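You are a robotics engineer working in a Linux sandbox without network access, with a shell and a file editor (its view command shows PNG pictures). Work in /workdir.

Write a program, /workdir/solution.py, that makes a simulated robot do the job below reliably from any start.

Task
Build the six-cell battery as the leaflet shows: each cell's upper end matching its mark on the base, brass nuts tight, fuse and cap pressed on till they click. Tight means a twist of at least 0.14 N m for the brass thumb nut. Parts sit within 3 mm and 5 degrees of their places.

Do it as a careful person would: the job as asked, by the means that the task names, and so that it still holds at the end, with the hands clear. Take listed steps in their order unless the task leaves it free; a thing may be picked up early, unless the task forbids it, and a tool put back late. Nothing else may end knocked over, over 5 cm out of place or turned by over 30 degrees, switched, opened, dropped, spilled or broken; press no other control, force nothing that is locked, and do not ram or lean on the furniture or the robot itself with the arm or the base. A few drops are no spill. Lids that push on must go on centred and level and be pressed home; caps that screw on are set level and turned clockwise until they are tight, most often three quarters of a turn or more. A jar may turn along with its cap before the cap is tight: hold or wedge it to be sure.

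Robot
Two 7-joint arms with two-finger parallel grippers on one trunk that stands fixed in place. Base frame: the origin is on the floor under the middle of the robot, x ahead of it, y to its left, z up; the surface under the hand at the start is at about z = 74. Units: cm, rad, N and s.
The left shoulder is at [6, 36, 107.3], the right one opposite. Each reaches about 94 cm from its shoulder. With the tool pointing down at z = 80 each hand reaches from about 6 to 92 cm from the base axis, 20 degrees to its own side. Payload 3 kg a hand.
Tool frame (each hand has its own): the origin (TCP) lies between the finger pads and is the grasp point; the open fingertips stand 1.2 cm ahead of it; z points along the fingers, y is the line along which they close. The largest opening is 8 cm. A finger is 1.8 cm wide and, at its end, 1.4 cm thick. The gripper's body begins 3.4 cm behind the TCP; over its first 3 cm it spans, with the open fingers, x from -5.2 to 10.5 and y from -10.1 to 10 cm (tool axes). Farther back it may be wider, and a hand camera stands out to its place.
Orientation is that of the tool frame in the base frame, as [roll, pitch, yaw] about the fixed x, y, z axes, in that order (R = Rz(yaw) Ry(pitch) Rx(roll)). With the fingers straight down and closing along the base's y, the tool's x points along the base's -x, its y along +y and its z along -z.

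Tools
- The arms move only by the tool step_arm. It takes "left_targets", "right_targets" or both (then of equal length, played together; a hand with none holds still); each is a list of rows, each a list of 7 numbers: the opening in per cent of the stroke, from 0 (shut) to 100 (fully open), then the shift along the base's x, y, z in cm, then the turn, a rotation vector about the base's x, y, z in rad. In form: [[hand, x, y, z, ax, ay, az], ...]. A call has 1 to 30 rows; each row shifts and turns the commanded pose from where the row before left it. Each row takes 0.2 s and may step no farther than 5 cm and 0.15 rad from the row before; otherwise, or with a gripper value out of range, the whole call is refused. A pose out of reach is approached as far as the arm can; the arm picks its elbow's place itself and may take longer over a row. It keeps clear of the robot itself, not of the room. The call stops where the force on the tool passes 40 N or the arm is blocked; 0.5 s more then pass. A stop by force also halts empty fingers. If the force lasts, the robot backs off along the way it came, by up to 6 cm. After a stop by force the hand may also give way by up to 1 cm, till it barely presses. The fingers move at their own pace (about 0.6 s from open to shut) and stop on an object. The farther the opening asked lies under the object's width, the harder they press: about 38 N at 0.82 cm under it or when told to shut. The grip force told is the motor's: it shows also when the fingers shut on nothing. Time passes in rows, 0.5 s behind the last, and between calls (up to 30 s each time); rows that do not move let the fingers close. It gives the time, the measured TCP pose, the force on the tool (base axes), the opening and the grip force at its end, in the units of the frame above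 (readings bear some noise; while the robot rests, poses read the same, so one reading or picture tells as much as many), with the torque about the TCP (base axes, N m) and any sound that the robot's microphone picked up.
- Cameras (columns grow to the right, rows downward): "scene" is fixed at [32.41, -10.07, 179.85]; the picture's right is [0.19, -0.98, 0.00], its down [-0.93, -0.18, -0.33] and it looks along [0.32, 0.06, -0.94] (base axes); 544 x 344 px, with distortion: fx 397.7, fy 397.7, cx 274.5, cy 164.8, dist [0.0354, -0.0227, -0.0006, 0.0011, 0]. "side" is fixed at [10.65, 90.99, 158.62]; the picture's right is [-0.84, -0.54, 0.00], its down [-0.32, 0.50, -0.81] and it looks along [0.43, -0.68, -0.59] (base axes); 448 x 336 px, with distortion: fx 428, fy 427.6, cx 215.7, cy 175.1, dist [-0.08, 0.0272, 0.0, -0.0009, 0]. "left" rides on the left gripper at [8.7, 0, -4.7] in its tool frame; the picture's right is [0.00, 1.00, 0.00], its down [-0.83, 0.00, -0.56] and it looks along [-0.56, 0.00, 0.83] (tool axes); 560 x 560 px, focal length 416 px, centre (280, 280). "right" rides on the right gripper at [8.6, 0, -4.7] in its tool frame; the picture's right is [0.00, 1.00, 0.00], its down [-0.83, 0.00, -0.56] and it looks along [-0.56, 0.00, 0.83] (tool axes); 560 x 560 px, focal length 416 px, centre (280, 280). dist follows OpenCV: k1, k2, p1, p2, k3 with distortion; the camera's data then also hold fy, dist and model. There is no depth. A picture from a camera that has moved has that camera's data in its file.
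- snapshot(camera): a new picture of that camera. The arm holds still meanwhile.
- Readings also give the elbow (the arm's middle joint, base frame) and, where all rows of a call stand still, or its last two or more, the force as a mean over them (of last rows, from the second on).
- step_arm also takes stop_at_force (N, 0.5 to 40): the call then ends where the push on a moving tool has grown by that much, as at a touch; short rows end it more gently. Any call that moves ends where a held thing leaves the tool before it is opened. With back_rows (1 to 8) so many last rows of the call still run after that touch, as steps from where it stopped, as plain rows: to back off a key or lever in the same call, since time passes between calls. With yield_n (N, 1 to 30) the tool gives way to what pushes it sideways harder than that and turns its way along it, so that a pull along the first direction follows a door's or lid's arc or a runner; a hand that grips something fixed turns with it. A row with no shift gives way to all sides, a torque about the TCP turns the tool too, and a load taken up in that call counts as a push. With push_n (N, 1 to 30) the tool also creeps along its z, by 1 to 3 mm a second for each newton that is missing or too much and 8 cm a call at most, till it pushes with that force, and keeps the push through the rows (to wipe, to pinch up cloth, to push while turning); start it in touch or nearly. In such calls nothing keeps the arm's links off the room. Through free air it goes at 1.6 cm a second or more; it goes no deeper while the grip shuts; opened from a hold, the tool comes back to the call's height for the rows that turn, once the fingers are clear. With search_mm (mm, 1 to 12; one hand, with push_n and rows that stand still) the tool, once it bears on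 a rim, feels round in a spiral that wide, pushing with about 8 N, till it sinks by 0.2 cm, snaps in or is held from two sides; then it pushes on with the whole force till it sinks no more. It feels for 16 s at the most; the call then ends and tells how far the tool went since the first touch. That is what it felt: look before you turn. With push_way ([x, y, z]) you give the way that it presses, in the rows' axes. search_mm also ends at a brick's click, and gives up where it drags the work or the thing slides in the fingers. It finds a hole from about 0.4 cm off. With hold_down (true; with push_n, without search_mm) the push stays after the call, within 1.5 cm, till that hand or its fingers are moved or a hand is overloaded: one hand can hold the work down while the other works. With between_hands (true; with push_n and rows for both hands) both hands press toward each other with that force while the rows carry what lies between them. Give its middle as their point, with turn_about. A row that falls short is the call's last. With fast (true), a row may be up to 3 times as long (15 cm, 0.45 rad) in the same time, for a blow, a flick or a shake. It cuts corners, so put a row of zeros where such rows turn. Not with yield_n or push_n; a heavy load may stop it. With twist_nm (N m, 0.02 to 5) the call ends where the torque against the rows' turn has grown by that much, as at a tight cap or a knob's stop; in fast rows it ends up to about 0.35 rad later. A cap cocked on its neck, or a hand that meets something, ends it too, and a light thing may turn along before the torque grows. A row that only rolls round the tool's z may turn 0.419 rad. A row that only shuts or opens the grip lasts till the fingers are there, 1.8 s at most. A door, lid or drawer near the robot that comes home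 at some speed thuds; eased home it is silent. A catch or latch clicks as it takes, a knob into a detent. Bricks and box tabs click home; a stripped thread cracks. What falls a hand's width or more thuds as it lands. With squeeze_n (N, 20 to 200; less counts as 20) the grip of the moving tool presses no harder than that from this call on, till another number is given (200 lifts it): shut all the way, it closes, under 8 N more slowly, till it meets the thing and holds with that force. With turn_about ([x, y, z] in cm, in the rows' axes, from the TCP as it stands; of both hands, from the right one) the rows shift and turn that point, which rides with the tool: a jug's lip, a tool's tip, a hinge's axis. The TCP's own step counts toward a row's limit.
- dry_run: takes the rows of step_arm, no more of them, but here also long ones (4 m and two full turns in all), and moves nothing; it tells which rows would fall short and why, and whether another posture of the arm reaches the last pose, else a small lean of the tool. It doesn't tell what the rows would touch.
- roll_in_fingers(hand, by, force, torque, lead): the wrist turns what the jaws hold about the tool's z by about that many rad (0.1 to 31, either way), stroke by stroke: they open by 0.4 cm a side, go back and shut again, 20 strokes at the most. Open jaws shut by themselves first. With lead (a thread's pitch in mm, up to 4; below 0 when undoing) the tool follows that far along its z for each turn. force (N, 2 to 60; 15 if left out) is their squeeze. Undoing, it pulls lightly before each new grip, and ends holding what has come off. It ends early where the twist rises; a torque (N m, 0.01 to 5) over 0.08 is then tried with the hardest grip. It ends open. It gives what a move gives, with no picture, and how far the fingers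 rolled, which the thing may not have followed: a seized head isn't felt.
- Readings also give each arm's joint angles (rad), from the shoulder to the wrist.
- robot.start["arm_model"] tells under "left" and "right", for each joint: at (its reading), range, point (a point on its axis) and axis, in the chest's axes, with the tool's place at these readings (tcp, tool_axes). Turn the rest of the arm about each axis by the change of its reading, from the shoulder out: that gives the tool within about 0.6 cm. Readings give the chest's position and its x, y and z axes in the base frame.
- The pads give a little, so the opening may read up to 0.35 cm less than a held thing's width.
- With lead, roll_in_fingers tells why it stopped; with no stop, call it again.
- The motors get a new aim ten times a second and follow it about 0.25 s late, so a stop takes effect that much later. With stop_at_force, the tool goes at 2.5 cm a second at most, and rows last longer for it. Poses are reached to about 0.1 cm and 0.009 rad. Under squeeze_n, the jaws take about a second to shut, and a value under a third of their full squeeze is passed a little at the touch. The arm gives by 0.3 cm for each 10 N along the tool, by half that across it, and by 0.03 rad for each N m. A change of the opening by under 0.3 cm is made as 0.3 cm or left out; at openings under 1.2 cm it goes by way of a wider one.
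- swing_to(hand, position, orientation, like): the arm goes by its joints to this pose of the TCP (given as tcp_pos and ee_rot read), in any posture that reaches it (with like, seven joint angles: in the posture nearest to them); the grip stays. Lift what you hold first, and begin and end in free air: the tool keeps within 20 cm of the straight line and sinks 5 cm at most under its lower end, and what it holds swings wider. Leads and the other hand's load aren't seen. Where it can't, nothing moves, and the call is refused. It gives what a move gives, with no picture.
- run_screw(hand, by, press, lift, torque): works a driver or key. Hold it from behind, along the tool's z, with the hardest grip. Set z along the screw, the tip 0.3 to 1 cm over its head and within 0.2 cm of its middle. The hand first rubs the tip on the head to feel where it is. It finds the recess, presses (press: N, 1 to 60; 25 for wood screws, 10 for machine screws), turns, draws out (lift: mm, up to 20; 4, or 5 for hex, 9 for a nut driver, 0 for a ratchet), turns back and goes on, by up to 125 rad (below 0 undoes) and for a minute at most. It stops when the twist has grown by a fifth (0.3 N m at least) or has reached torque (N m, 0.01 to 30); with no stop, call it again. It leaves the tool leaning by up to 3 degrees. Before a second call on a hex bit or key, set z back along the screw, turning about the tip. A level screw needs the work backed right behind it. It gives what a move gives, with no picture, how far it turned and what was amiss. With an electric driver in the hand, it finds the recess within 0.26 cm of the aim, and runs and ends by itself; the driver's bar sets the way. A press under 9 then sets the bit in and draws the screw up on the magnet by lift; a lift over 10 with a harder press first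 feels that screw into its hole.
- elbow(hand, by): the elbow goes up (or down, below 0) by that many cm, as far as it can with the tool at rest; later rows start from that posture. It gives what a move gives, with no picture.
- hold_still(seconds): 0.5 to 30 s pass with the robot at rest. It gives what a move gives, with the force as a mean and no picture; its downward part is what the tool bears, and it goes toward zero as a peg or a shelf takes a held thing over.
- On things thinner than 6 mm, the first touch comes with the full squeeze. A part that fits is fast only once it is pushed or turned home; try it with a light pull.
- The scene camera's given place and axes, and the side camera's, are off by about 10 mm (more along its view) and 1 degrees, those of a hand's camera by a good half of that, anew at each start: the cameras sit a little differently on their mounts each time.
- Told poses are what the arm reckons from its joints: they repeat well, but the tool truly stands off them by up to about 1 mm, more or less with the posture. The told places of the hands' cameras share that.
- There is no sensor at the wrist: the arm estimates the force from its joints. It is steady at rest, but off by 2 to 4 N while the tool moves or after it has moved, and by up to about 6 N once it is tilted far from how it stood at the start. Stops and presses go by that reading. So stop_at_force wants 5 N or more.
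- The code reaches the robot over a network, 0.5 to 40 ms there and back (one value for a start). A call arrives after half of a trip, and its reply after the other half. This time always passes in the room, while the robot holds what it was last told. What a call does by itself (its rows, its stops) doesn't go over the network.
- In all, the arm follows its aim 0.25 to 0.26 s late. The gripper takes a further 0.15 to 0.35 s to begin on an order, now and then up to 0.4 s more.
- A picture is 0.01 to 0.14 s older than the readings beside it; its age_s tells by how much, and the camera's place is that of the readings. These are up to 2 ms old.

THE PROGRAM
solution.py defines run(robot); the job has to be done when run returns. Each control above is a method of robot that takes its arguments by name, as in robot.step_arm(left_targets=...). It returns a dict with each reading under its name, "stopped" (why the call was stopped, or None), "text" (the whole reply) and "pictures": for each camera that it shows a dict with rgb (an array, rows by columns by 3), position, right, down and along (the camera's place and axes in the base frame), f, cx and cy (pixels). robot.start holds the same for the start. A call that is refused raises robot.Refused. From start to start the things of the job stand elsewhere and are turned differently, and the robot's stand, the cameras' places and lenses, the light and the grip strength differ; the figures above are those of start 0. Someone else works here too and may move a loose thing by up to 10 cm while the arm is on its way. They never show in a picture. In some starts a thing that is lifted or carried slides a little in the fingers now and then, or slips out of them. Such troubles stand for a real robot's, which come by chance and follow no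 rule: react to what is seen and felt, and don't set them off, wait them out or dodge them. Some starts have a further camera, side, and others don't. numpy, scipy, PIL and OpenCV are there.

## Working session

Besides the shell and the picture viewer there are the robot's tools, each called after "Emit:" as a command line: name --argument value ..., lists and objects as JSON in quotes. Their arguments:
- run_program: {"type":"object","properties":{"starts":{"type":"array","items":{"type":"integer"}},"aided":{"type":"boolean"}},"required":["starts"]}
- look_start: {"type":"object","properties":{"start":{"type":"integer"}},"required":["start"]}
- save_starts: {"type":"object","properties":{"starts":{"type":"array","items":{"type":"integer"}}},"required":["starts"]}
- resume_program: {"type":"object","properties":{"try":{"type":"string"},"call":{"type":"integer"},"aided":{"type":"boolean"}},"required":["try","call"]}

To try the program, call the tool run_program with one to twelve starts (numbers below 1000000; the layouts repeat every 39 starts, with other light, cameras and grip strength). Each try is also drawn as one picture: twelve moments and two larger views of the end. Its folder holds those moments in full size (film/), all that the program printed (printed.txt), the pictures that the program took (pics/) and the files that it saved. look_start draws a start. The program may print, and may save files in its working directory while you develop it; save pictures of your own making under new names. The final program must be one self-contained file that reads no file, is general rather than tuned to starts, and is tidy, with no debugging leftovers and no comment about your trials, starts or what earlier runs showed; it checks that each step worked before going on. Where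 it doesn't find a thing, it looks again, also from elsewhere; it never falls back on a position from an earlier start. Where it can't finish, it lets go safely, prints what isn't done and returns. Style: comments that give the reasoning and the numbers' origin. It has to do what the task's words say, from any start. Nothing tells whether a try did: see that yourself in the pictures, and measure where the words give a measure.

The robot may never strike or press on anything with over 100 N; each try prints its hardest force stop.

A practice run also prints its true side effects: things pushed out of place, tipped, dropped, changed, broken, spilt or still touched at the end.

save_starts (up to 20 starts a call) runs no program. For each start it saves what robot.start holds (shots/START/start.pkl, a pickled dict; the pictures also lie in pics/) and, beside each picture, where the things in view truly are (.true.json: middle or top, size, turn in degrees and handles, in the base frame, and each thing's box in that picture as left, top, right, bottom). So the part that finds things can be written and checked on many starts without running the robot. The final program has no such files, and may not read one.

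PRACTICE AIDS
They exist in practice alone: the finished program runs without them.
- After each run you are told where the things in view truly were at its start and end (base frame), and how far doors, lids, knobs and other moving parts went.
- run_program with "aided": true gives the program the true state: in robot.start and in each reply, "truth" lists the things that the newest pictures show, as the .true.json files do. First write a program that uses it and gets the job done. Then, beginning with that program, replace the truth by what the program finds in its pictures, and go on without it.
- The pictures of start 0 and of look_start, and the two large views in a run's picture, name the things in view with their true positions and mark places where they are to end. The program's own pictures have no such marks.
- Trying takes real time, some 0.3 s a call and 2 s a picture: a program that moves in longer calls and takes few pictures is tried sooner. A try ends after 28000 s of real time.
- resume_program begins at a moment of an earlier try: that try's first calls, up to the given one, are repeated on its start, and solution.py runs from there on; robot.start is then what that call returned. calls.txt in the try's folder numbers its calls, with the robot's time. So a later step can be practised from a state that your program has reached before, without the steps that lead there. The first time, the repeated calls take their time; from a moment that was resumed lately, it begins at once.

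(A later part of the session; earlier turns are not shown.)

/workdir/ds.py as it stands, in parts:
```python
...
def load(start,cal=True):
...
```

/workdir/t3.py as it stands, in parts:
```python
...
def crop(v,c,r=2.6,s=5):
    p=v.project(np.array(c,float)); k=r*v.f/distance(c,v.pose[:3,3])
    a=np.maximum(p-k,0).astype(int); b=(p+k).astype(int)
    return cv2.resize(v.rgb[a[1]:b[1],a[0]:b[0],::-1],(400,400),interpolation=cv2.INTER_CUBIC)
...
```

Emit:
run_program --starts '[200,201,202,203,204,205,206,207,208,209,210,211]' --aided false

```text
start 200: the program ran to its end; ended at 1494 s after 1266 calls; force stops 0; side effects: none; picture: runs/048_start200/film.png
truly, at the start (base frame, cm): battery base middle [67.9, -7.5, 79.4], turned -176.0 degrees; link strip middle [40.7, 15.8, 74.3], turned -113.0 degrees; black cell holder middle [75.2, 17.2, 76.0], turned -90.0 degrees; grey cell holder middle [64.0, 19.3, 76.0], turned 94.0 degrees; contact board middle [82.8, 19.8, 76.2], turned 93.0 degrees; battery cover middle [69.2, 17.2, 75.9], turned -90.0 degrees; lithium cell middle [81.9, 3.0, 77.5], turned 77.0 degrees; lithium cell middle [72.1, -26.3, 78.1], turned -83.0 degrees; lithium cell middle [51.5, -25.1, 77.5], turned 120.0 degrees; lithium cell middle [76.6, -20.5, 78.1], turned -83.0 degrees; lithium cell middle [65.8, 0.8, 77.5], turned -43.0 degrees; lithium cell middle [72.8, -31.4, 78.1], turned -83.0 degrees; brass thumb nut middle [83.9, -19.7, 74.6], turned 120.0 degrees; brass thumb nut middle [71.5, -15.0, 74.6], turned 170.0 degrees; purple fuse middle [59.6, 3.2, 74.4], turned 11.0 degrees; red socket cap middle [71.3, -38.8, 74.8], turned 128.0 degrees
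truly, at the end (base frame, cm): battery base middle [58.9, -10.2, 79.4], turned 167.0 degrees; link strip middle [58.9, -10.2, 75.3], turned 167.0 degrees; black cell holder middle [59.0, -10.2, 76.2], turned -13.0 degrees; grey cell holder middle [59.0, -10.2, 82.2], turned 167.0 degrees; contact board middle [58.9, -10.2, 83.8], turned 167.0 degrees; battery cover middle [59.0, -10.2, 83.5], turned 167.0 degrees; lithium cell middle [55.5, -9.4, 79.1], turned -87.0 degrees; lithium cell middle [53.2, -8.9, 79.1], turned -156.0 degrees; lithium cell middle [60.2, -10.5, 79.1], turned 47.0 degrees; lithium cell middle [62.5, -11.0, 79.1], turned -156.0 degrees; lithium cell middle [64.8, -11.6, 79.1], turned -130.0 degrees; lithium cell middle [57.8, -10.0, 79.1], turned -156.0 degrees; brass thumb nut middle [66.9, -12.0, 84.6], turned -22.0 degrees; brass thumb nut middle [50.9, -8.3, 84.6], turned 120.0 degrees; purple fuse middle [55.9, -9.5, 84.9], turned -13.0 degrees; red socket cap middle [62.8, -11.1, 84.9], turned 166.0 degrees
Looking again, as the battery is no longer where it was.
Looking again, as the fuse is no longer where it was.
The battery is built.

start 201: the program ran to its end; ended at 2910 s after 2340 calls; force stops 0; side effects: none; picture: runs/048_start201/film.png
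truly, at the start (base frame, cm): battery base middle [72.1, 3.2, 79.4], turned -118.0 degrees; link strip middle [62.3, 27.2, 75.7], turned -91.0 degrees; black cell holder middle [69.2, 24.0, 75.8], turned -89.0 degrees; grey cell holder middle [46.4, 26.0, 74.6], turned -79.0 degrees; contact board middle [80.3, 26.8, 76.4], turned -91.0 degrees; battery cover middle [53.1, 8.3, 74.5], turned -31.0 degrees; lithium cell middle [62.4, -0.8, 77.5], turned 93.0 degrees; lithium cell middle [71.6, -16.8, 78.1], turned -84.0 degrees; lithium cell middle [81.8, -0.9, 77.5], turned 67.0 degrees; lithium cell middle [76.3, -11.2, 78.1], turned -84.0 degrees; lithium cell middle [87.8, -17.1, 77.5], turned -163.0 degrees; lithium cell middle [72.1, -22.0, 78.1], turned -84.0 degrees; brass thumb nut middle [58.1, -22.9, 74.6], turned -147.0 degrees; brass thumb nut middle [85.1, -27.0, 74.6], turned -143.0 degrees; purple fuse middle [46.8, -12.5, 74.8], turned 39.0 degrees; red socket cap middle [92.1, -21.8, 74.8], turned -8.0 degrees
truly, at the end (base frame, cm): battery base middle [68.2, 4.0, 79.4], turned -60.0 degrees; link strip middle [68.3, 4.0, 75.3], turned -60.0 degrees; black cell holder middle [68.2, 4.1, 76.2], turned -60.0 degrees; grey cell holder middle [68.3, 4.0, 82.2], turned -60.0 degrees; contact board middle [68.2, 4.0, 83.8], turned -60.0 degrees; battery cover middle [68.2, 4.0, 83.5], turned -60.0 degrees; lithium cell middle [65.2, 9.2, 79.1], turned 109.0 degrees; lithium cell middle [66.4, 7.1, 79.1], turned -24.0 degrees; lithium cell middle [67.7, 5.1, 79.1], turned 37.0 degrees; lithium cell middle [71.3, -1.1, 79.1], turned -26.0 degrees; lithium cell middle [70.1, 1.0, 79.1], turned 137.0 degrees; lithium cell middle [68.9, 3.0, 79.1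], turned -25.0 degrees; brass thumb nut middle [72.3, -3.1, 84.6], turned 135.0 degrees; brass thumb nut middle [64.1, 11.1, 84.6], turned 144.0 degrees; purple fuse middle [69.8, 1.2, 84.9], turned 120.0 degrees; red socket cap middle [66.2, 7.5, 84.9], turned -60.0 degrees
Looking again, as the nut slipped out of the fingers.
Looking again, as the nut is not where it seemed to be.
Looking again, as the cap is no longer where it was.
Looking again, as the fingers did not get hold of the cap.
Looking again, as there is no way to take the cap.
Looking again, as there is no way to take the cap.
Looking again, as there is no way to take the cap.
Looking again, as there is no way to take the cap.
Looking again, as there is no way to take the cap.
Looking again, as there is no way to take the cap.
The battery is built.

start 202: the program ran to its end; ended at 1348 s after 1098 calls; force stops 0; side effects: none; picture: runs/048_start202/film.png
truly, at the start (base frame, cm): battery base middle [51.5, 2.1, 79.4], turned 26.0 degrees; link strip middle [48.4, 25.1, 75.7], turned -89.0 degrees; black cell holder middle [60.4, 25.4, 76.0], turned -89.0 degrees; grey cell holder middle [39.4, 31.9, 75.3], turned -89.0 degrees; contact board middle [66.4, 25.6, 76.4], turned -89.0 degrees; battery cover middle [54.4, 25.2, 75.9], turned -89.0 degrees; lithium cell middle [45.9, -13.1, 77.5], turned -146.0 degrees; lithium cell middle [69.1, -17.9, 78.1], turned -97.0 degrees; lithium cell middle [70.8, -2.8, 77.5], turned -50.0 degrees; lithium cell middle [75.0, -13.4, 78.1], turned -97.0 degrees; lithium cell middle [75.5, -7.1, 77.5], turned 56.0 degrees; lithium cell middle [68.5, -23.1, 78.1], turned -97.0 degrees; brass thumb nut middle [65.5, 4.6, 74.6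], turned 134.0 degrees; brass thumb nut middle [37.3, -13.3, 74.6], turned 43.0 degrees; purple fuse middle [49.8, -8.1, 74.8], turned -164.0 degrees; red socket cap middle [64.0, 10.6, 74.8], turned -9.0 degrees
truly, at the end (base frame, cm): battery base middle [51.7, 2.4, 79.4], turned 12.0 degrees; link strip middle [51.7, 2.4, 75.3], turned -168.0 degrees; black cell holder middle [51.8, 2.4, 76.2], turned -168.0 degrees; grey cell holder middle [51.8, 2.4, 82.2], turned -168.0 degrees; contact board middle [51.8, 2.4, 83.8], turned 12.0 degrees; battery cover middle [51.8, 2.4, 83.5], turned 12.0 degrees; lithium cell middle [50.6, 2.2, 79.1], turned 151.0 degrees; lithium cell middle [48.3, 1.7, 79.1], turned -146.0 degrees; lithium cell middle [45.9, 1.3, 79.1], turned -113.0 degrees; lithium cell middle [57.6, 3.6, 79.1], turned -146.0 degrees; lithium cell middle [55.3, 3.2, 79.1], turned -8.0 degrees; lithium cell middle [52.9, 2.7, 79.1], turned -146.0 degrees; brass thumb nut middle [59.8, 4.0, 84.6], turned -135.0 degrees; brass thumb nut middle [43.7, 0.7, 84.6], turned 68.0 degrees; purple fuse middle [54.9, 3.1, 84.9], turned -168.0 degrees; red socket cap middle [47.8, 1.6, 84.9], turned 12.0 degrees
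Looking again, as the nut is not where it was.
The battery is built.

start 203: the program ran to its end; ended at 1177 s after 1003 calls; force stops 1, the hardest at 40 N; side effects: none; picture: runs/048_start203/film.png
truly, at the start (base frame, cm): battery base middle [65.4, -0.1, 79.4], turned -96.0 degrees; link strip middle [48.9, 22.1, 75.7], turned -94.0 degrees; black cell holder middle [60.9, 21.3, 76.0], turned -94.0 degrees; grey cell holder middle [41.1, 12.5, 75.7], turned 89.0 degrees; contact board middle [66.9, 21.0, 76.4], turned -94.0 degrees; battery cover middle [54.9, 21.7, 75.9], turned -94.0 degrees; lithium cell middle [44.5, -17.4, 77.5], turned -47.0 degrees; lithium cell middle [66.8, -20.9, 78.1], turned -87.0 degrees; lithium cell middle [47.8, -5.6, 77.5], turned 54.0 degrees; lithium cell middle [71.7, -15.4, 78.1], turned -87.0 degrees; lithium cell middle [46.8, -23.6, 77.5], turned 40.0 degrees; lithium cell middle [67.1, -26.1, 78.1], turned -87.0 degrees; brass thumb nut middle [46.9, 2.7, 74.6], turned -138.0 degrees; brass thumb nut middle [72.6, 8.6, 74.6], turned -38.0 degrees; purple fuse middle [52.0, 5.1, 74.4], turned 125.0 degrees; red socket cap middle [85.0, -28.5, 74.8], turned -9.0 degrees
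truly, at the end (base frame, cm): battery base middle [65.4, -0.4, 79.4], turned -98.0 degrees; link strip middle [65.4, -0.4, 75.3], turned -98.0 degrees; black cell holder middle [65.4, -0.4, 76.2], turned -98.0 degrees; grey cell holder middle [65.4, -0.4, 82.2], turned 81.0 degrees; contact board middle [65.4, -0.4, 83.8], turned -99.0 degrees; battery cover middle [65.4, -0.4, 83.5], turned -99.0 degrees; lithium cell middle [64.9, -3.9, 79.1], turned -40.0 degrees; lithium cell middle [65.2, -1.5, 79.1], turned -65.0 degrees; lithium cell middle [65.6, 0.8, 79.1], turned 61.0 degrees; lithium cell middle [64.5, -6.3, 79.1], turned -80.0 degrees; lithium cell middle [66.3, 5.6, 79.1], turned 62.0 degrees; lithium cell middle [65.9, 3.2, 79.1], turned -65.0 degrees; brass thumb nut middle [66.6, 7.7, 84.6], turned -107.0 degrees; brass thumb nut middle [64.2, -8.5, 84.6], turned 38.0 degrees; purple fuse middle [64.9, -3.6, 84.9], turned 81.0 degrees; red socket cap middle [66.0, 3.6, 84.9], turned 81.0 degrees
The battery is built.

start 204: the program ran to its end; ended at 1236 s after 1023 calls; force stops 0; side effects: none; picture: runs/048_start204/film.png
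truly, at the start (base frame, cm): battery base middle [53.8, 0.0, 79.4], turned -175.0 degrees; link strip middle [54.5, 16.3, 75.7], turned -92.0 degrees; black cell holder middle [66.5, 15.9, 76.0], turned -92.0 degrees; grey cell holder middle [45.5, 20.0, 75.1], turned 120.0 degrees; contact board middle [72.5, 15.6, 76.4], turned -92.0 degrees; battery cover middle [60.5, 16.1, 75.9], turned -92.0 degrees; lithium cell middle [67.8, -0.5, 77.5], turned -16.0 degrees; lithium cell middle [69.7, -17.4, 78.1], turned -77.0 degrees; lithium cell middle [77.7, -36.1, 77.5], turned 158.0 degrees; lithium cell middle [73.6, -11.2, 78.1], turned -77.0 degrees; lithium cell middle [60.3, -11.5, 77.5], turned -178.0 degrees; lithium cell middle [70.8, -22.5, 78.1], turned -77.0 degrees; brass thumb nut middle [73.3, -38.3, 74.6], turned 97.0 degrees; brass thumb nut middle [36.0, -15.6, 74.6], turned 77.0 degrees; purple fuse middle [83.3, -34.4, 74.4], turned 139.0 degrees; red socket cap middle [49.2, -37.8, 74.8], turned 102.0 degrees
truly, at the end (base frame, cm): battery base middle [55.2, -0.5, 79.4], turned 162.0 degrees; link strip middle [55.2, -0.5, 75.3], turned -18.0 degrees; black cell holder middle [55.3, -0.5, 76.2], turned -18.0 degrees; grey cell holder middle [55.3, -0.5, 82.2], turned -18.0 degrees; contact board middle [55.3, -0.5, 83.8], turned 162.0 degrees; battery cover middle [55.2, -0.5, 83.5], turned 163.0 degrees; lithium cell middle [51.9, 0.6, 79.1], turned -64.0 degrees; lithium cell middle [54.2, -0.2, 79.1], turned -155.0 degrees; lithium cell middle [56.4, -0.9, 79.1], turned 110.0 degrees; lithium cell middle [58.7, -1.7, 79.1], turned -156.0 degrees; lithium cell middle [61.0, -2.4, 79.1], turned 89.0 degrees; lithium cell middle [49.6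, 1.3, 79.1], turned -155.0 degrees; brass thumb nut middle [47.4, 2.0, 84.6], turned -98.0 degrees; brass thumb nut middle [63.0, -3.0, 84.6], turned 113.0 degrees; purple fuse middle [52.3, 0.5, 84.9], turned 162.0 degrees; red socket cap middle [59.1, -1.7, 84.9], turned 162.0 degrees
Looking again, as the fuse is no longer where it was.
The battery is built.

start 205: the program ran to its end; ended at 1218 s after 1009 calls; force stops 0; side effects: none; picture: runs/048_start205/film.png
truly, at the start (base frame, cm): battery base middle [63.3, -4.4, 79.4], turned -83.0 degrees; link strip middle [66.8, 12.5, 75.5], turned -159.0 degrees; black cell holder middle [50.2, -3.1, 74.6], turned 42.0 degrees; grey cell holder middle [72.2, -3.3, 74.6], turned -96.0 degrees; contact board middle [82.1, 22.3, 75.4], turned 2.0 degrees; battery cover middle [49.3, 19.5, 75.4], turned 65.0 degrees; lithium cell middle [78.1, -24.9, 77.5], turned -179.0 degrees; lithium cell middle [66.9, -26.0, 78.1], turned -97.0 degrees; lithium cell middle [36.4, -6.9, 77.5], turned 17.0 degrees; lithium cell middle [72.8, -21.5, 78.1], turned -97.0 degrees; lithium cell middle [49.5, -37.8, 77.5], turned -14.0 degrees; lithium cell middle [66.3, -31.1, 78.1], turned -97.0 degrees; brass thumb nut middle [44.5, -20.2, 74.6], turned -119.0 degrees; brass thumb nut middle [82.2, -34.3, 74.6], turned -137.0 degrees; purple fuse middle [78.3, -3.8, 74.4], turned 99.0 degrees; red socket cap middle [74.4, -15.2, 74.8], turned 158.0 degrees
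truly, at the end (base frame, cm): battery base middle [61.7, -4.4, 79.4], turned -83.0 degrees; link strip middle [61.7, -4.3, 75.3], turned -83.0 degrees; black cell holder middle [61.8, -4.3, 76.2], turned 97.0 degrees; grey cell holder middle [61.8, -4.3, 82.2], turned -83.0 degrees; contact board middle [61.7, -4.3, 83.8], turned -83.0 degrees; battery cover middle [61.7, -4.3, 83.5], turned -83.0 degrees; lithium cell middle [61.7, -3.1, 79.1], turned -141.0 degrees; lithium cell middle [61.3, -0.8, 79.1], turned -61.0 degrees; lithium cell middle [61.1, 1.6, 79.1], turned 39.0 degrees; lithium cell middle [62.5, -10.3, 79.1], turned -60.0 degrees; lithium cell middle [62.3, -7.9, 79.1], turned 38.0 degrees; lithium cell middle [62.0, -5.5, 79.1], turned -46.0 degrees; brass thumb nut middle [62.8, -12.5, 84.6], turned -20.0 degrees; brass thumb nut middle [60.7, 3.8, 84.6], turned -1.0 degrees; purple fuse middle [62.1, -7.5, 84.9], turned 97.0 degrees; red socket cap middle [61.2, -0.4, 84.9], turned 97.0 degrees
Looking again, as the grey holder is not where it seemed to be.
The battery is built.

start 206: the program ran to its end; ended at 1392 s after 1121 calls; force stops 1, the hardest at 40 N; side effects: none; picture: runs/048_start206/film.png
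truly, at the start (base frame, cm): battery base middle [39.9, 14.5, 79.4], turned -89.0 degrees; link strip middle [57.2, 3.9, 74.3], turned 167.0 degrees; black cell holder middle [75.7, 22.8, 75.7], turned -83.0 degrees; grey cell holder middle [57.7, 19.7, 76.0], turned -88.0 degrees; contact board middle [66.6, 24.1, 76.2], turned 87.0 degrees; battery cover middle [62.2, -4.8, 74.5], turned 12.0 degrees; lithium cell middle [93.2, -25.1, 77.5], turned -95.0 degrees; lithium cell middle [71.3, -19.0, 78.1], turned -92.0 degrees; lithium cell middle [55.2, -32.1, 77.5], turned 83.0 degrees; lithium cell middle [76.7, -14.0, 78.1], turned -92.0 degrees; lithium cell middle [85.9, -24.3, 77.5], turned 158.0 degrees; lithium cell middle [71.2, -24.2, 78.1], turned -92.0 degrees; brass thumb nut middle [44.8, -8.2, 74.6], turned 130.0 degrees; brass thumb nut middle [82.9, -32.6, 74.6], turned -161.0 degrees; purple fuse middle [80.5, -7.9, 74.4], turned 93.0 degrees; red socket cap middle [74.2, 4.6, 74.8], turned -24.0 degrees
truly, at the end (base frame, cm): battery base middle [38.0, 15.2, 79.4], turned -105.0 degrees; link strip middle [38.0, 15.2, 75.3], turned 75.0 degrees; black cell holder middle [38.0, 15.2, 76.2], turned -104.0 degrees; grey cell holder middle [38.0, 15.2, 82.2], turned -105.0 degrees; contact board middle [38.0, 15.2, 83.8], turned -105.0 degrees; battery cover middle [38.0, 15.2, 83.5], turned -105.0 degrees; lithium cell middle [37.1, 11.8, 79.1], turned -35.0 degrees; lithium cell middle [38.9, 18.7, 79.1], turned -75.0 degrees; lithium cell middle [39.5, 21.1, 79.1], turned 113.0 degrees; lithium cell middle [36.4, 9.4, 79.1], turned -76.0 degrees; lithium cell middle [38.3, 16.4, 79.1], turned -110.0 degrees; lithium cell middle [37.7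, 14.1, 79.1], turned -74.0 degrees; brass thumb nut middle [35.9, 7.2, 84.6], turned -175.0 degrees; brass thumb nut middle [40.0, 23.1, 84.6], turned 134.0 degrees; purple fuse middle [37.2, 12.1, 84.9], turned -105.0 degrees; red socket cap middle [39.0, 19.1, 84.9], turned 76.0 degrees
Looking again, as the plus cell slipped out of the fingers.
Looking again, as the battery is no longer where it was.
The battery is built.

start 207: the program ran to its end; ended at 1229 s after 1038 calls; force stops 0; side effects: none; picture: runs/048_start207/film.png
truly, at the start (base frame, cm): battery base middle [59.3, -1.4, 79.4], turned -102.0 degrees; link strip middle [57.5, 21.2, 75.7], turned 87.0 degrees; black cell holder middle [70.2, 22.2, 76.0], turned -90.0 degrees; grey cell holder middle [46.5, 24.3, 75.0], turned 133.0 degrees; contact board middle [76.2, 22.2, 76.4], turned -90.0 degrees; battery cover middle [64.2, 22.2, 75.9], turned -90.0 degrees; lithium cell middle [81.6, -24.3, 77.5], turned -22.0 degrees; lithium cell middle [68.0, -21.7, 78.1], turned -79.0 degrees; lithium cell middle [70.4, 0.0, 77.5], turned 51.0 degrees; lithium cell middle [72.1, -15.6, 78.1], turned -79.0 degrees; lithium cell middle [70.1, -7.0, 77.5], turned -23.0 degrees; lithium cell middle [69.0, -26.8, 78.1], turned -79.0 degrees; brass thumb nut middle [47.7, -2.2, 74.6], turned 84.0 degrees; brass thumb nut middle [51.9, -5.6, 74.6], turned 106.0 degrees; purple fuse middle [50.0, 8.7, 74.4], turned -35.0 degrees; red socket cap middle [71.9, 7.3, 74.8], turned 44.0 degrees
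truly, at the end (base frame, cm): battery base middle [59.2, -1.6, 79.4], turned -110.0 degrees; link strip middle [59.1, -1.6, 75.3], turned 71.0 degrees; black cell holder middle [59.2, -1.6, 76.2], turned -109.0 degrees; grey cell holder middle [59.2, -1.6, 82.2], turned 71.0 degrees; contact board middle [59.2, -1.5, 83.8], turned -109.0 degrees; battery cover middle [59.2, -1.5, 83.5], turned -109.0 degrees; lithium cell middle [58.0, -5.0, 79.1], turned -11.0 degrees; lithium cell middle [58.8, -2.7, 79.1], turned -68.0 degrees; lithium cell middle [61.1, 4.1, 79.1], turned 39.0 degrees; lithium cell middle [60.3, 1.9, 79.1], turned -73.0 degrees; lithium cell middle [59.6, -0.4, 79.1], turned -29.0 degrees; lithium cell middle [57.2, -7.2, 79.1], turned -69.0 degrees; brass thumb nut middle [56.4, -9.3, 84.6], turned 173.0 degrees; brass thumb nut middle [61.9, 6.1, 84.6], turned 87.0 degrees; purple fuse middle [58.1, -4.5, 84.9], turned 71.0 degrees; red socket cap middle [60.5, 2.2, 84.9], turned 69.0 degrees
Looking again, as the plus cell slipped out of the fingers.
The battery is built.

start 208: the program ran to its end; ended at 1448 s after 1280 calls; force stops 0; side effects: none; picture: runs/048_start208/film.png
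truly, at the start (base frame, cm): battery base middle [73.9, 14.2, 79.4], turned -95.0 degrees; link strip middle [61.2, 47.4, 74.7], turned -3.0 degrees; black cell holder middle [74.2, 36.2, 76.0], turned -93.0 degrees; grey cell holder middle [49.2, 31.7, 75.5], turned 157.0 degrees; contact board middle [80.2, 35.8, 76.4], turned -93.0 degrees; battery cover middle [48.7, 13.7, 74.5], turned -129.0 degrees; lithium cell middle [80.9, 10.4, 77.5], turned -148.0 degrees; lithium cell middle [78.2, -6.1, 78.1], turned -104.0 degrees; lithium cell middle [52.1, 0.0, 77.5], turned -15.0 degrees; lithium cell middle [84.5, -2.3, 78.1], turned -104.0 degrees; lithium cell middle [60.2, -17.3, 77.5], turned 116.0 degrees; lithium cell middle [76.9, -11.2, 78.1], turned -104.0 degrees; brass thumb nut middle [64.1, -12.4, 75.2], turned 93.0 degrees; brass thumb nut middle [76.2, -22.7, 74.6], turned -83.0 degrees; purple fuse middle [60.2, 6.1, 74.4], turned 100.0 degrees; red socket cap middle [89.9, -16.8, 74.8], turned 96.0 degrees
truly, at the end (base frame, cm): battery base middle [39.4, 19.9, 79.4], turned -103.0 degrees; link strip middle [39.3, 19.9, 75.3], turned -103.0 degrees; black cell holder middle [39.4, 19.9, 76.2], turned 77.0 degrees; grey cell holder middle [39.4, 19.9, 82.2], turned 77.0 degrees; contact board middle [39.4, 19.9, 83.8], turned -103.0 degrees; battery cover middle [39.4, 20.0, 83.5], turned -103.0 degrees; lithium cell middle [39.7, 21.1, 79.1], turned 170.0 degrees; lithium cell middle [39.2, 18.8, 79.1], turned -88.0 degrees; lithium cell middle [38.6, 16.4, 79.1], turned 63.0 degrees; lithium cell middle [38.1, 14.1, 79.1], turned 153.0 degrees; lithium cell middle [40.7, 25.7, 79.1], turned 133.0 degrees; lithium cell middle [40.2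, 23.5, 79.1], turned -87.0 degrees; brass thumb nut middle [37.5, 11.9, 84.6], turned -114.0 degrees; brass thumb nut middle [41.2, 27.9, 84.6], turned -7.0 degrees; purple fuse middle [38.7, 16.8, 84.9], turned -103.0 degrees; red socket cap middle [40.3, 23.9, 84.9], turned 77.0 degrees
Looking again, as the hand did not get to the plus cell.
Looking again, as the fuse is no longer where it was.
The battery is built.

start 209: the program ran to its end; ended at 1330 s after 1121 calls; force stops 0; side effects: none; picture: runs/048_start209/film.png
truly, at the start (base frame, cm): battery base middle [66.4, 2.3, 79.4], turned -8.0 degrees; link strip middle [58.6, 25.5, 75.7], turned -87.0 degrees; black cell holder middle [70.8, 28.6, 75.7], turned 86.0 degrees; grey cell holder middle [44.0, 1.0, 74.6], turned -1.0 degrees; contact board middle [45.0, 19.4, 75.4], turned -177.0 degrees; battery cover middle [45.4, 33.9, 74.5], turned 72.0 degrees; lithium cell middle [74.2, -27.2, 77.5], turned 19.0 degrees; lithium cell middle [67.0, -15.2, 78.1], turned -83.0 degrees; lithium cell middle [83.5, -23.4, 77.5], turned -45.0 degrees; lithium cell middle [71.5, -9.4, 78.1], turned -83.0 degrees; lithium cell middle [39.0, -16.7, 77.5], turned 35.0 degrees; lithium cell middle [67.6, -20.3, 78.1], turned -83.0 degrees; brass thumb nut middle [78.7, -13.9, 74.6], turned -15.0 degrees; brass thumb nut middle [38.2, -24.3, 74.6], turned -107.0 degrees; purple fuse middle [51.3, -7.4, 74.6], turned 176.0 degrees; red socket cap middle [54.7, -18.7, 75.4], turned -169.0 degrees
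truly, at the end (base frame, cm): battery base middle [62.6, 7.7, 79.4], turned -26.0 degrees; link strip middle [62.6, 7.7, 75.3], turned -26.0 degrees; black cell holder middle [62.6, 7.8, 76.2], turned 154.0 degrees; grey cell holder middle [62.6, 7.7, 82.2], turned -26.0 degrees; contact board middle [62.6, 7.7, 83.8], turned -26.0 degrees; battery cover middle [62.6, 7.7, 83.5], turned -26.0 degrees; lithium cell middle [61.5, 8.3, 79.1], turned 128.0 degrees; lithium cell middle [68.0, 5.1, 79.1], turned 25.0 degrees; lithium cell middle [65.8, 6.2, 79.1], turned -147.0 degrees; lithium cell middle [63.7, 7.2, 79.1], turned -169.0 degrees; lithium cell middle [57.2, 10.4, 79.1], turned 115.0 degrees; lithium cell middle [59.4, 9.3, 79.1], turned 11.0 degrees; brass thumb nut middle [55.3, 11.3, 84.6], turned 119.0 degrees; brass thumb nut middle [70.0, 4.1, 84.6], turned 24.0 degrees; purple fuse middle [65.5, 6.3, 84.9], turned 154.0 degrees; red socket cap middle [59.0, 9.5, 84.9], turned 154.0 degrees
The battery is built.

start 210: the program ran to its end; ended at 1185 s after 990 calls; force stops 0; side effects: none; picture: runs/048_start210/film.png
truly, at the start (base frame, cm): battery base middle [61.8, 11.8, 79.4], turned -18.0 degrees; link strip middle [60.3, 32.2, 75.7], turned -91.0 degrees; black cell holder middle [72.3, 32.1, 76.0], turned -91.0 degrees; grey cell holder middle [34.9, 26.1, 74.6], turned 91.0 degrees; contact board middle [78.3, 32.0, 76.4], turned -91.0 degrees; battery cover middle [66.3, 32.2, 75.9], turned -91.0 degrees; lithium cell middle [69.5, -20.4, 77.5], turned -159.0 degrees; lithium cell middle [70.6, -4.5, 78.1], turned -88.0 degrees; lithium cell middle [68.6, -26.1, 77.5], turned 117.0 degrees;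 lithium cell middle [75.6, 0.9, 78.1], turned -88.0 degrees; lithium cell middle [44.5, 6.8, 77.5], turned 106.0 degrees; lithium cell middle [70.8, -9.7, 78.1], turned -88.0 degrees; brass thumb nut middle [78.8, 11.5, 74.6], turned -57.0 degrees; brass thumb nut middle [46.6, -6.9, 74.6], turned 5.0 degrees; purple fuse middle [44.9, 26.6, 74.4], turned 111.0 degrees; red socket cap middle [59.3, -17.0, 75.1], turned 94.0 degrees
truly, at the end (base frame, cm): battery base middle [61.8, 12.1, 79.4], turned -23.0 degrees; link strip middle [61.8, 12.1, 75.3], turned 157.0 degrees; black cell holder middle [61.8, 12.1, 76.2], turned -23.0 degrees; grey cell holder middle [61.8, 12.1, 82.2], turned 157.0 degrees; contact board middle [61.8, 12.1, 83.8], turned -23.0 degrees; battery cover middle [61.8, 12.1, 83.5], turned -23.0 degrees; lithium cell middle [60.7, 12.6, 79.1], turned -56.0 degrees; lithium cell middle [58.5, 13.5, 79.1], turned -34.0 degrees; lithium cell middle [65.1, 10.7, 79.1], turned -147.0 degrees; lithium cell middle [67.2, 9.8, 79.1], turned -35.0 degrees; lithium cell middle [56.2, 14.4, 79.1], turned 158.0 degrees; lithium cell middle [62.9, 11.6, 79.1], turned 10.0 degrees; brass thumb nut middle [54.2, 15.3, 84.6], turned -107.0 degrees; brass thumb nut middle [69.3, 8.9, 84.6], turned 155.0 degrees; purple fuse middle [64.8, 10.8, 84.9], turned 157.0 degrees; red socket cap middle [58.1, 13.7, 84.9], turned 158.0 degrees
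Looking again, as the cap is no longer where it was.
The battery is built.

start 211: the program ran to its end; ended at 1346 s after 1115 calls; force stops 0; side effects: none; picture: runs/048_start211/film.png
truly, at the start (base frame, cm): battery base middle [63.7, 4.0, 79.4], turned -86.0 degrees; link strip middle [57.1, 29.1, 75.7], turned 76.0 degrees; black cell holder middle [66.7, 27.9, 76.0], turned -90.0 degrees; grey cell holder middle [41.7, 25.5, 75.3], turned 155.0 degrees; contact board middle [71.6, 29.0, 76.4], turned -95.0 degrees; battery cover middle [46.3, 1.6, 74.5], turned -38.0 degrees; lithium cell middle [71.0, 0.1, 77.5], turned 121.0 degrees; lithium cell middle [66.4, -18.6, 78.1], turned -87.0 degrees; lithium cell middle [31.8, -12.4, 77.5], turned -147.0 degrees; lithium cell middle [71.3, -13.1, 78.1], turned -87.0 degrees; lithium cell middle [78.7, -11.3, 77.5], turned -145.0 degrees; lithium cell middle [66.6, -23.8, 78.1], turned -87.0 degrees; brass thumb nut middle [57.5, 0.3, 74.6], turned 54.0 degrees; brass thumb nut middle [44.0, -8.1, 74.6], turned 90.0 degrees; purple fuse middle [35.6, -20.0, 74.4], turned -102.0 degrees; red socket cap middle [42.0, -14.6, 74.8], turned -27.0 degrees
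truly, at the end (base frame, cm): battery base middle [61.7, 4.2, 79.4], turned -103.0 degrees; link strip middle [61.7, 4.2, 75.3], turned 77.0 degrees; black cell holder middle [61.7, 4.3, 76.2], turned -103.0 degrees; grey cell holder middle [61.7, 4.3, 82.2], turned 77.0 degrees; contact board middle [61.7, 4.3, 83.8], turned -103.0 degrees; battery cover middle [61.7, 4.3, 83.5], turned -103.0 degrees; lithium cell middle [63.1, 10.2, 79.1], turned 123.0 degrees; lithium cell middle [61.5, 3.1, 79.1], turned -70.0 degrees; lithium cell middle [62.1, 5.4, 79.1], turned -159.0 degrees; lithium cell middle [60.5, -1.6, 79.1], turned -69.0 degrees; lithium cell middle [61.0, 0.8, 79.1], turned -127.0 degrees; lithium cell middle [62.6, 7.8, 79.1], turned -69.0 degrees; brass thumb nut middle [59.9, -3.8, 84.6], turned 115.0 degrees; brass thumb nut middle [63.5, 12.3, 84.6], turned 177.0 degrees; purple fuse middle [61.0, 1.1, 84.9], turned 77.0 degrees; red socket cap middle [62.6, 8.2, 84.9], turned 78.0 degrees
Looking again, as the nut is no longer where it was.
Looking again, as the battery is no longer where it was.
The battery is built.
```

View /workdir/runs/048_start201/film.png

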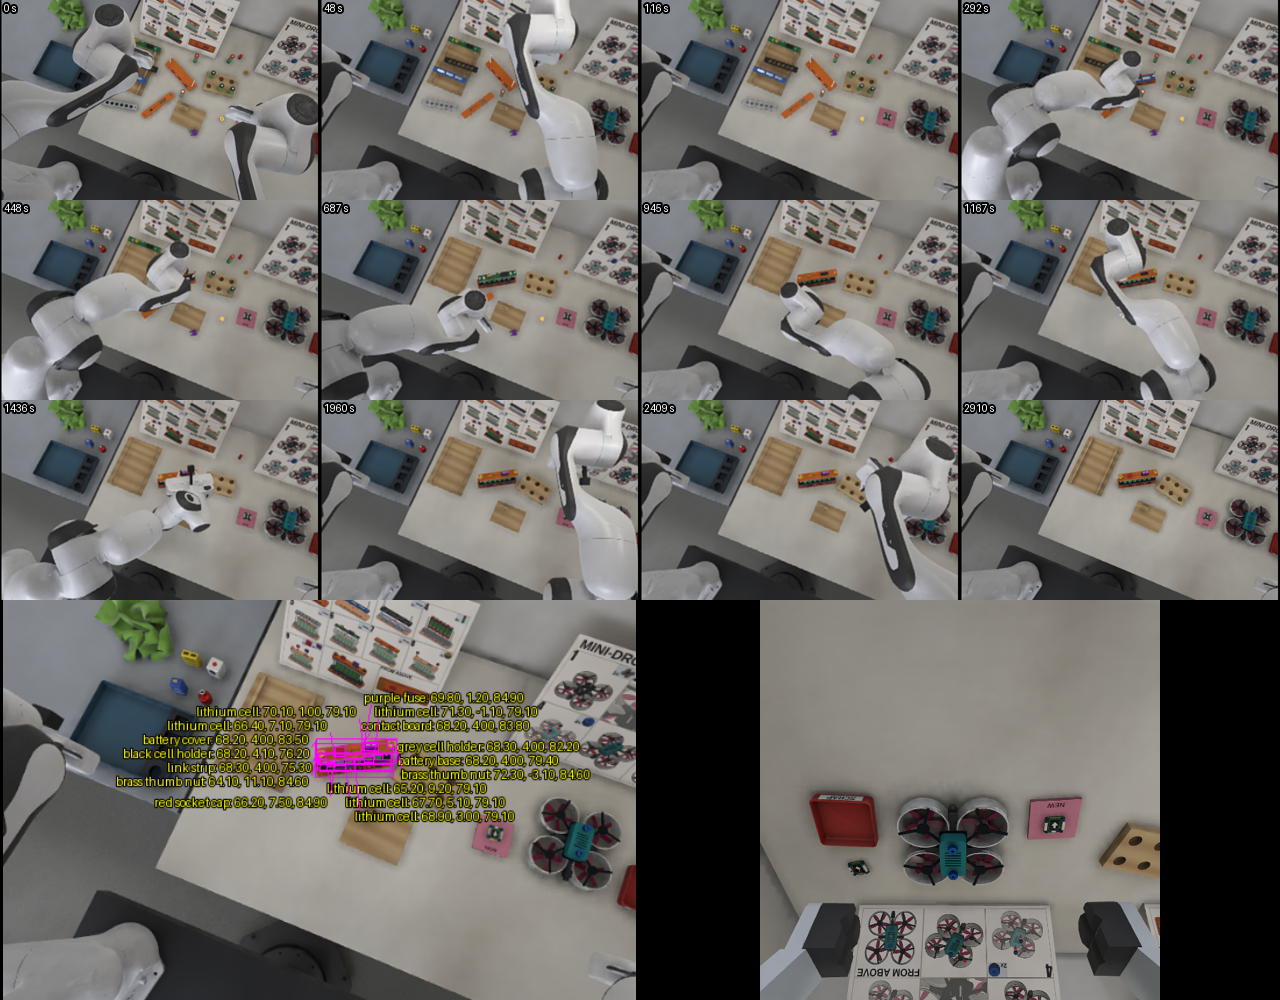

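```bash
cd /workdir; ls runs/048_start201 runs/048_start201/film; ls runs/048_start201/pics | wc -l; head -5 runs/048_start201/calls.txt | cut -c1-300; tail -5 runs/048_start201/calls.txt | cut -c1-300
```

```text
runs/048_start201:
calls.txt
film
film.png
pics
printed.txt
solution.py

runs/048_start201/film:
00_0s.png
01_48s.png
02_116s.png
03_292s.png
04_448s.png
05_687s.png
06_945s.png
07_1167s.png
08_1436s.png
09_1960s.png
10_2409s.png
11_2910s.png
1582
1 0.8 s step_arm
2 2.5 s swing_to
3 3.2 s step_arm
4 5.6 s swing_to
5 7.9 s swing_to
2326 2904.5 s snapshot
2327 2905.6 s step_arm
2328 2905.7 s snapshot
2329 2906.9 s step_arm
2330 2910.1 s swing_to
```

```bash
cd /workdir && python3 - <<'E'
from PIL import Image
import glob
fs=[f'runs/048_start201/film/{n}.png' for n in ('08_1436s','09_1960s','10_2409s','11_2910s')]
ims=[Image.open(f).convert('RGB') for f in fs]; print(ims[0].size)
w,h=ims[0].size
c=[im.crop((int(w*.4),int(h*.1),w,int(h*.7))).resize((int(w*.6*2),int(h*.6*2)),Image.LANCZOS) for im in ims]
W,H=c[0].size
m=Image.new('RGB',(2*W,2*H))
for k,im in enumerate(c): m.paste(im,(k%2*W,k//2*H))
m.save('pics/a.png')
E
awk '$2>1400 && $2<2000' runs/048_start201/calls.txt | awk '{printf "%s:%s:%s ", $1,$2,substr($4,1,3)}' | cut -c1-1500; ls runs/048_start201/pics | sed -n '1,4p;900,904p'
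```

```text
(640, 400)
1133:1401.9:ste 1134:1402.0:sna 1135:1402.9:ste 1136:1403.0:sna 1137:1409.7:dry 1138:1411.1:ste 1139:1411.8:ste 1140:1411.8:sna 1141:1414.7:ste 1142:1415.8:ste 1143:1416.9:ste 1144:1417.0:sna 1145:1417.2:dry 1146:1421.2:ste 1147:1421.2:sna 1148:1422.5:ste 1149:1422.5:sna 1150:1424.5:ste 1151:1424.6:sna 1152:1425.5:ste 1153:1426.4:ste 1154:1426.4:sna 1155:1427.8:ste 1156:1428.9:ste 1157:1429.9:ste 1158:1430.8:ste 1159:1433.4:ste 1160:1433.4:sna 1161:1434.8:ste 1162:1435.9:ste 1163:1439.1:ste 1164:1439.2:sna 1165:1440.3:ste 1166:1440.3:sna 1167:1442.3:ste 1168:1443.0:ste 1169:1445.5:ste 1170:1446.3:ste 1171:1447.7:ste 1172:1447.7:sna 1173:1448.9:ste 1174:1448.9:sna 1175:1449.6:dry 1176:1449.9:dry 1177:1449.9:dry 1178:1450.1:dry 1179:1450.2:dry 1180:1450.2:dry 1181:1451.2:ste 1182:1454.6:swi 1183:1461.0:ste 1184:1461.0:sna 1185:1462.0:ste 1186:1462.0:sna 1187:1463.4:dry 1188:1463.7:dry 1189:1463.7:dry 1190:1463.9:dry 1191:1464.0:dry 1192:1465.8:ste 1193:1467.4:ste 1194:1467.4:sna 1195:1469.0:ste 1196:1472.4:swi 1197:1473.9:swi 1198:1473.9:sna 1199:1475.9:swi 1200:1476.0:sna 1201:1477.1:swi 1202:1477.2:sna 1203:1478.7:swi 1204:1478.7:sna 1205:1481.3:swi 1206:1481.3:sna 1207:1482.9:swi 1208:1482.9:sna 1209:1484.0:swi 1210:1484.0:sna 1211:1485.0:swi 1212:1485.1:sna 1213:1486.3:swi 1214:1486.4:sna 1215:1488.9:swi 1216:1488.9:sna 1217:1490.5:swi 1218:1490.6:sna 1219:1491.7:swi 1220:1491.8:sna 1221:1492.5:ste 1222:1495.2:swi 1223:1496.6:ste 1224:1498.1:swi 1225:1498.1:sna 1226:1499.4:
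000_left.json
000_left.png
000_right.json
000_right.png
2076_left.png
2078_left.json
2078_left.png
2080_left.json
2080_left.png
```

View /workdir/pics/a.png

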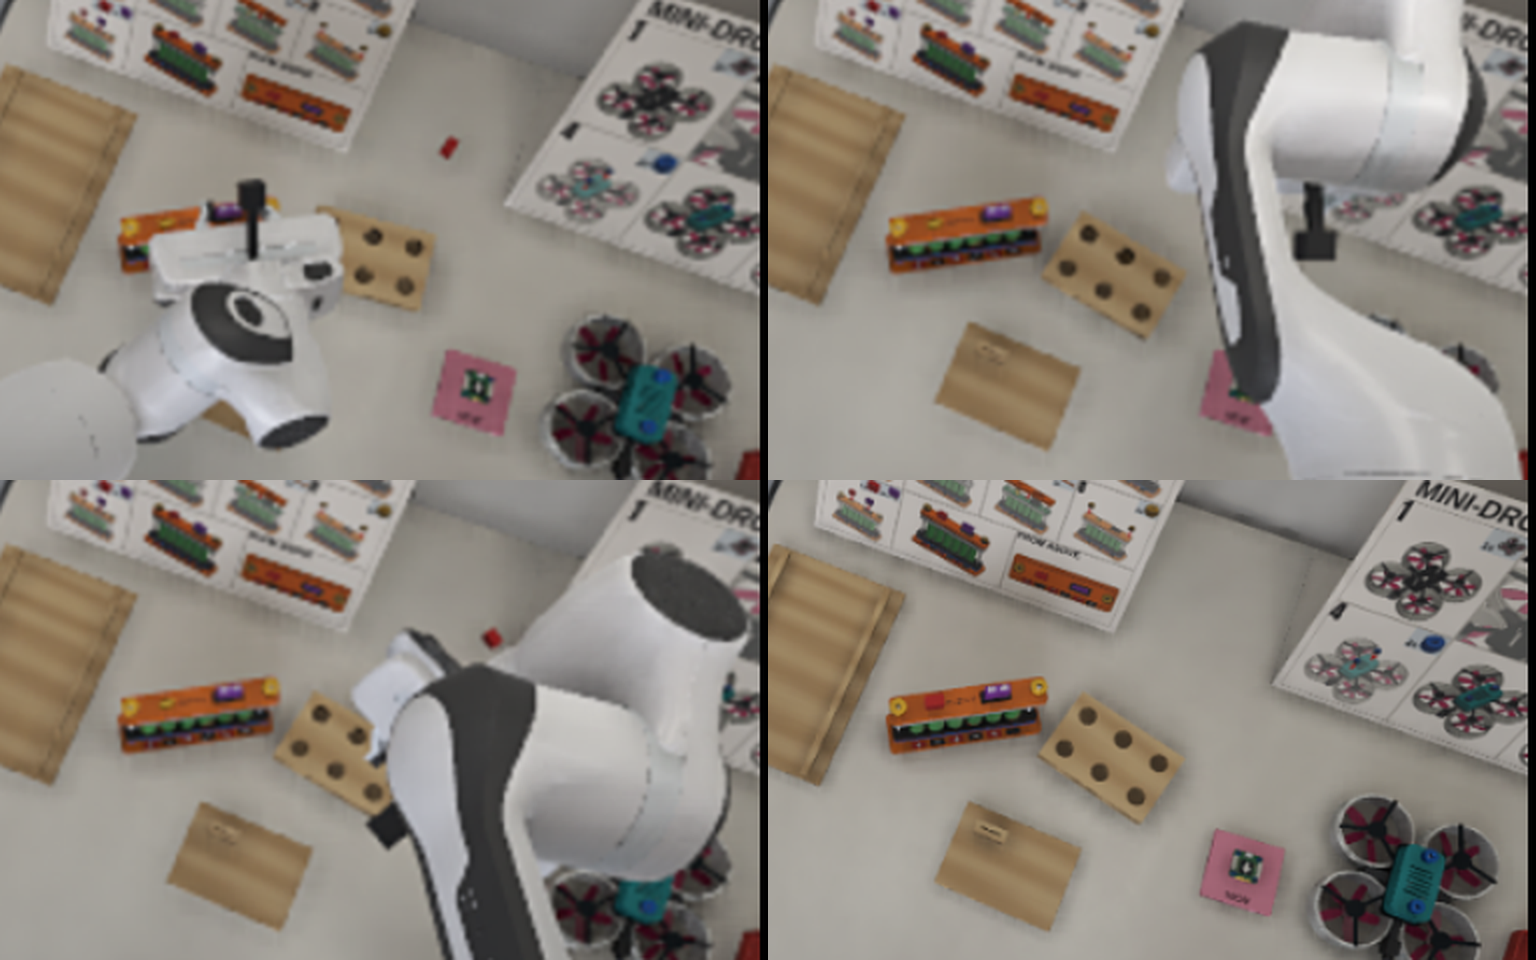

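```bash
cd /workdir && ls runs/048_start201/pics/*.png | sed 's/.*\///' | sort -n | awk -F_ '{print $1}' | tr '\n' ' ' | cut -c1-200; echo; cat runs/048_start201/pics/2078_left.json | tr -d ' \n' | cut -c1-600; echo; cat exp/forget.py; cat tmp/v.py
```

```text
000 000 000 000 007 009 011 014 016 018 021 023 025 028 030 032 037 039 041 044 046 048 051 053 055 058 060 062 068 070 072 075 077 079 082 088 090 093 095 097 100 102 120 122 137 150 152 154 156 158 

{"position":[41.92,37.93,112.0],"right":[0.3412,0.94,0.0021],"down":[0.9371,-0.3402,0.0775],"along":[0.0736,-0.0245,-0.9969],"f":415.5,"cx":280.0,"cy":280.0,"age_s":0.028}

def run(robot):
    robot = prepare(robot)  #DBG
    job = Job(robot)
    restore(job)
    job.bench.loose, job.stale = [], True
    try:
        job.build()
        print('The battery is built.')
    except (Failure, robot.Refused) as failure:
        left = [step.kind.name for step in STEPS[job.done:]] + ['tightening the nuts'] * (not job.tight)
        print(f'Stopped because {failure}. Not done: {", ".join(left)}.')
    job.withdraw()
    truth(job, 'all')  #DBG
from dev import *
run=sys.argv[1]; t0,t1=float(sys.argv[2]),float(sys.argv[3]); V=kept(run); ks=pics_between(run,t0,t1)
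sc=float(sys.argv[4]) if len(sys.argv)>4 else 0.7
cv2.imwrite('pics/a.png',mont([V[k].rgb[:,:,::-1].copy() for k in ks],4,sc,[str(k) for k in ks]))
```

```bash
cd /workdir && cat > tmp/fv.py <<'E'
# close (z<100) pictures of a final-build run between two picture numbers -> pics/a.png
import sys,glob,json,cv2,numpy as np
run=sorted(glob.glob('/workdir/runs/'+sys.argv[1]+'*'))[0]; a,b=int(sys.argv[2]),int(sys.argv[3]); zmax=float(sys.argv[4]) if len(sys.argv)>4 else 100
fs=sorted(glob.glob(run+'/pics/*.png'),key=lambda f:int(f.split('/')[-1].split('_')[0]))
out=[]
for f in fs:
    n=int(f.split('/')[-1].split('_')[0]); j=json.load(open(f[:-3]+'json'))
    if a<=n<=b and j['position'][2]<zmax:
        im=cv2.resize(cv2.imread(f),(280,280),interpolation=cv2.INTER_AREA); cv2.putText(im,f"{n} {np.round(j['position']).astype(int).tolist()}",(3,14),0,0.45,(0,255,255),1); out.append(im)
print(len(out), 'last', n)
out=out[:20]; out+=[out[0]*0]*(-len(out)%5)
cv2.imwrite('/workdir/pics/a.png',np.vstack([np.hstack(out[k:k+5]) for k in range(0,len(out),5)]))
E
python3 tmp/fv.py 048_start201 1150 2400
```

```text
100 last 2409
```

View /workdir/pics/a.png

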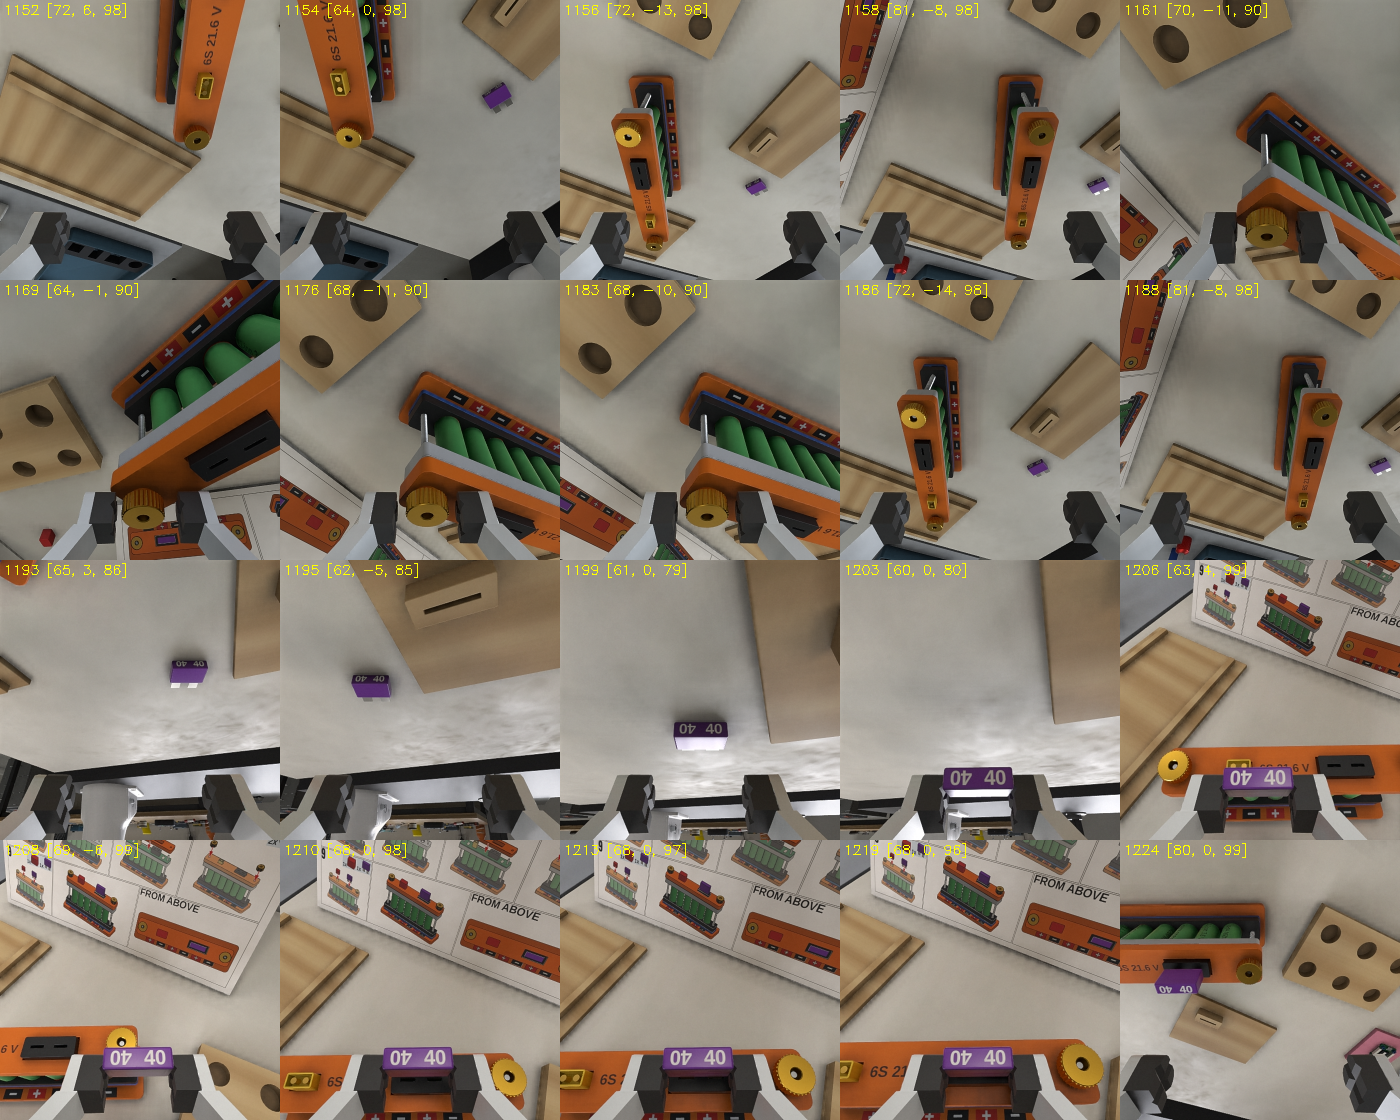

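```bash
cd /workdir && python3 tmp/fv.py 048_start201 1232 2400
```

```text
79 last 2409
```

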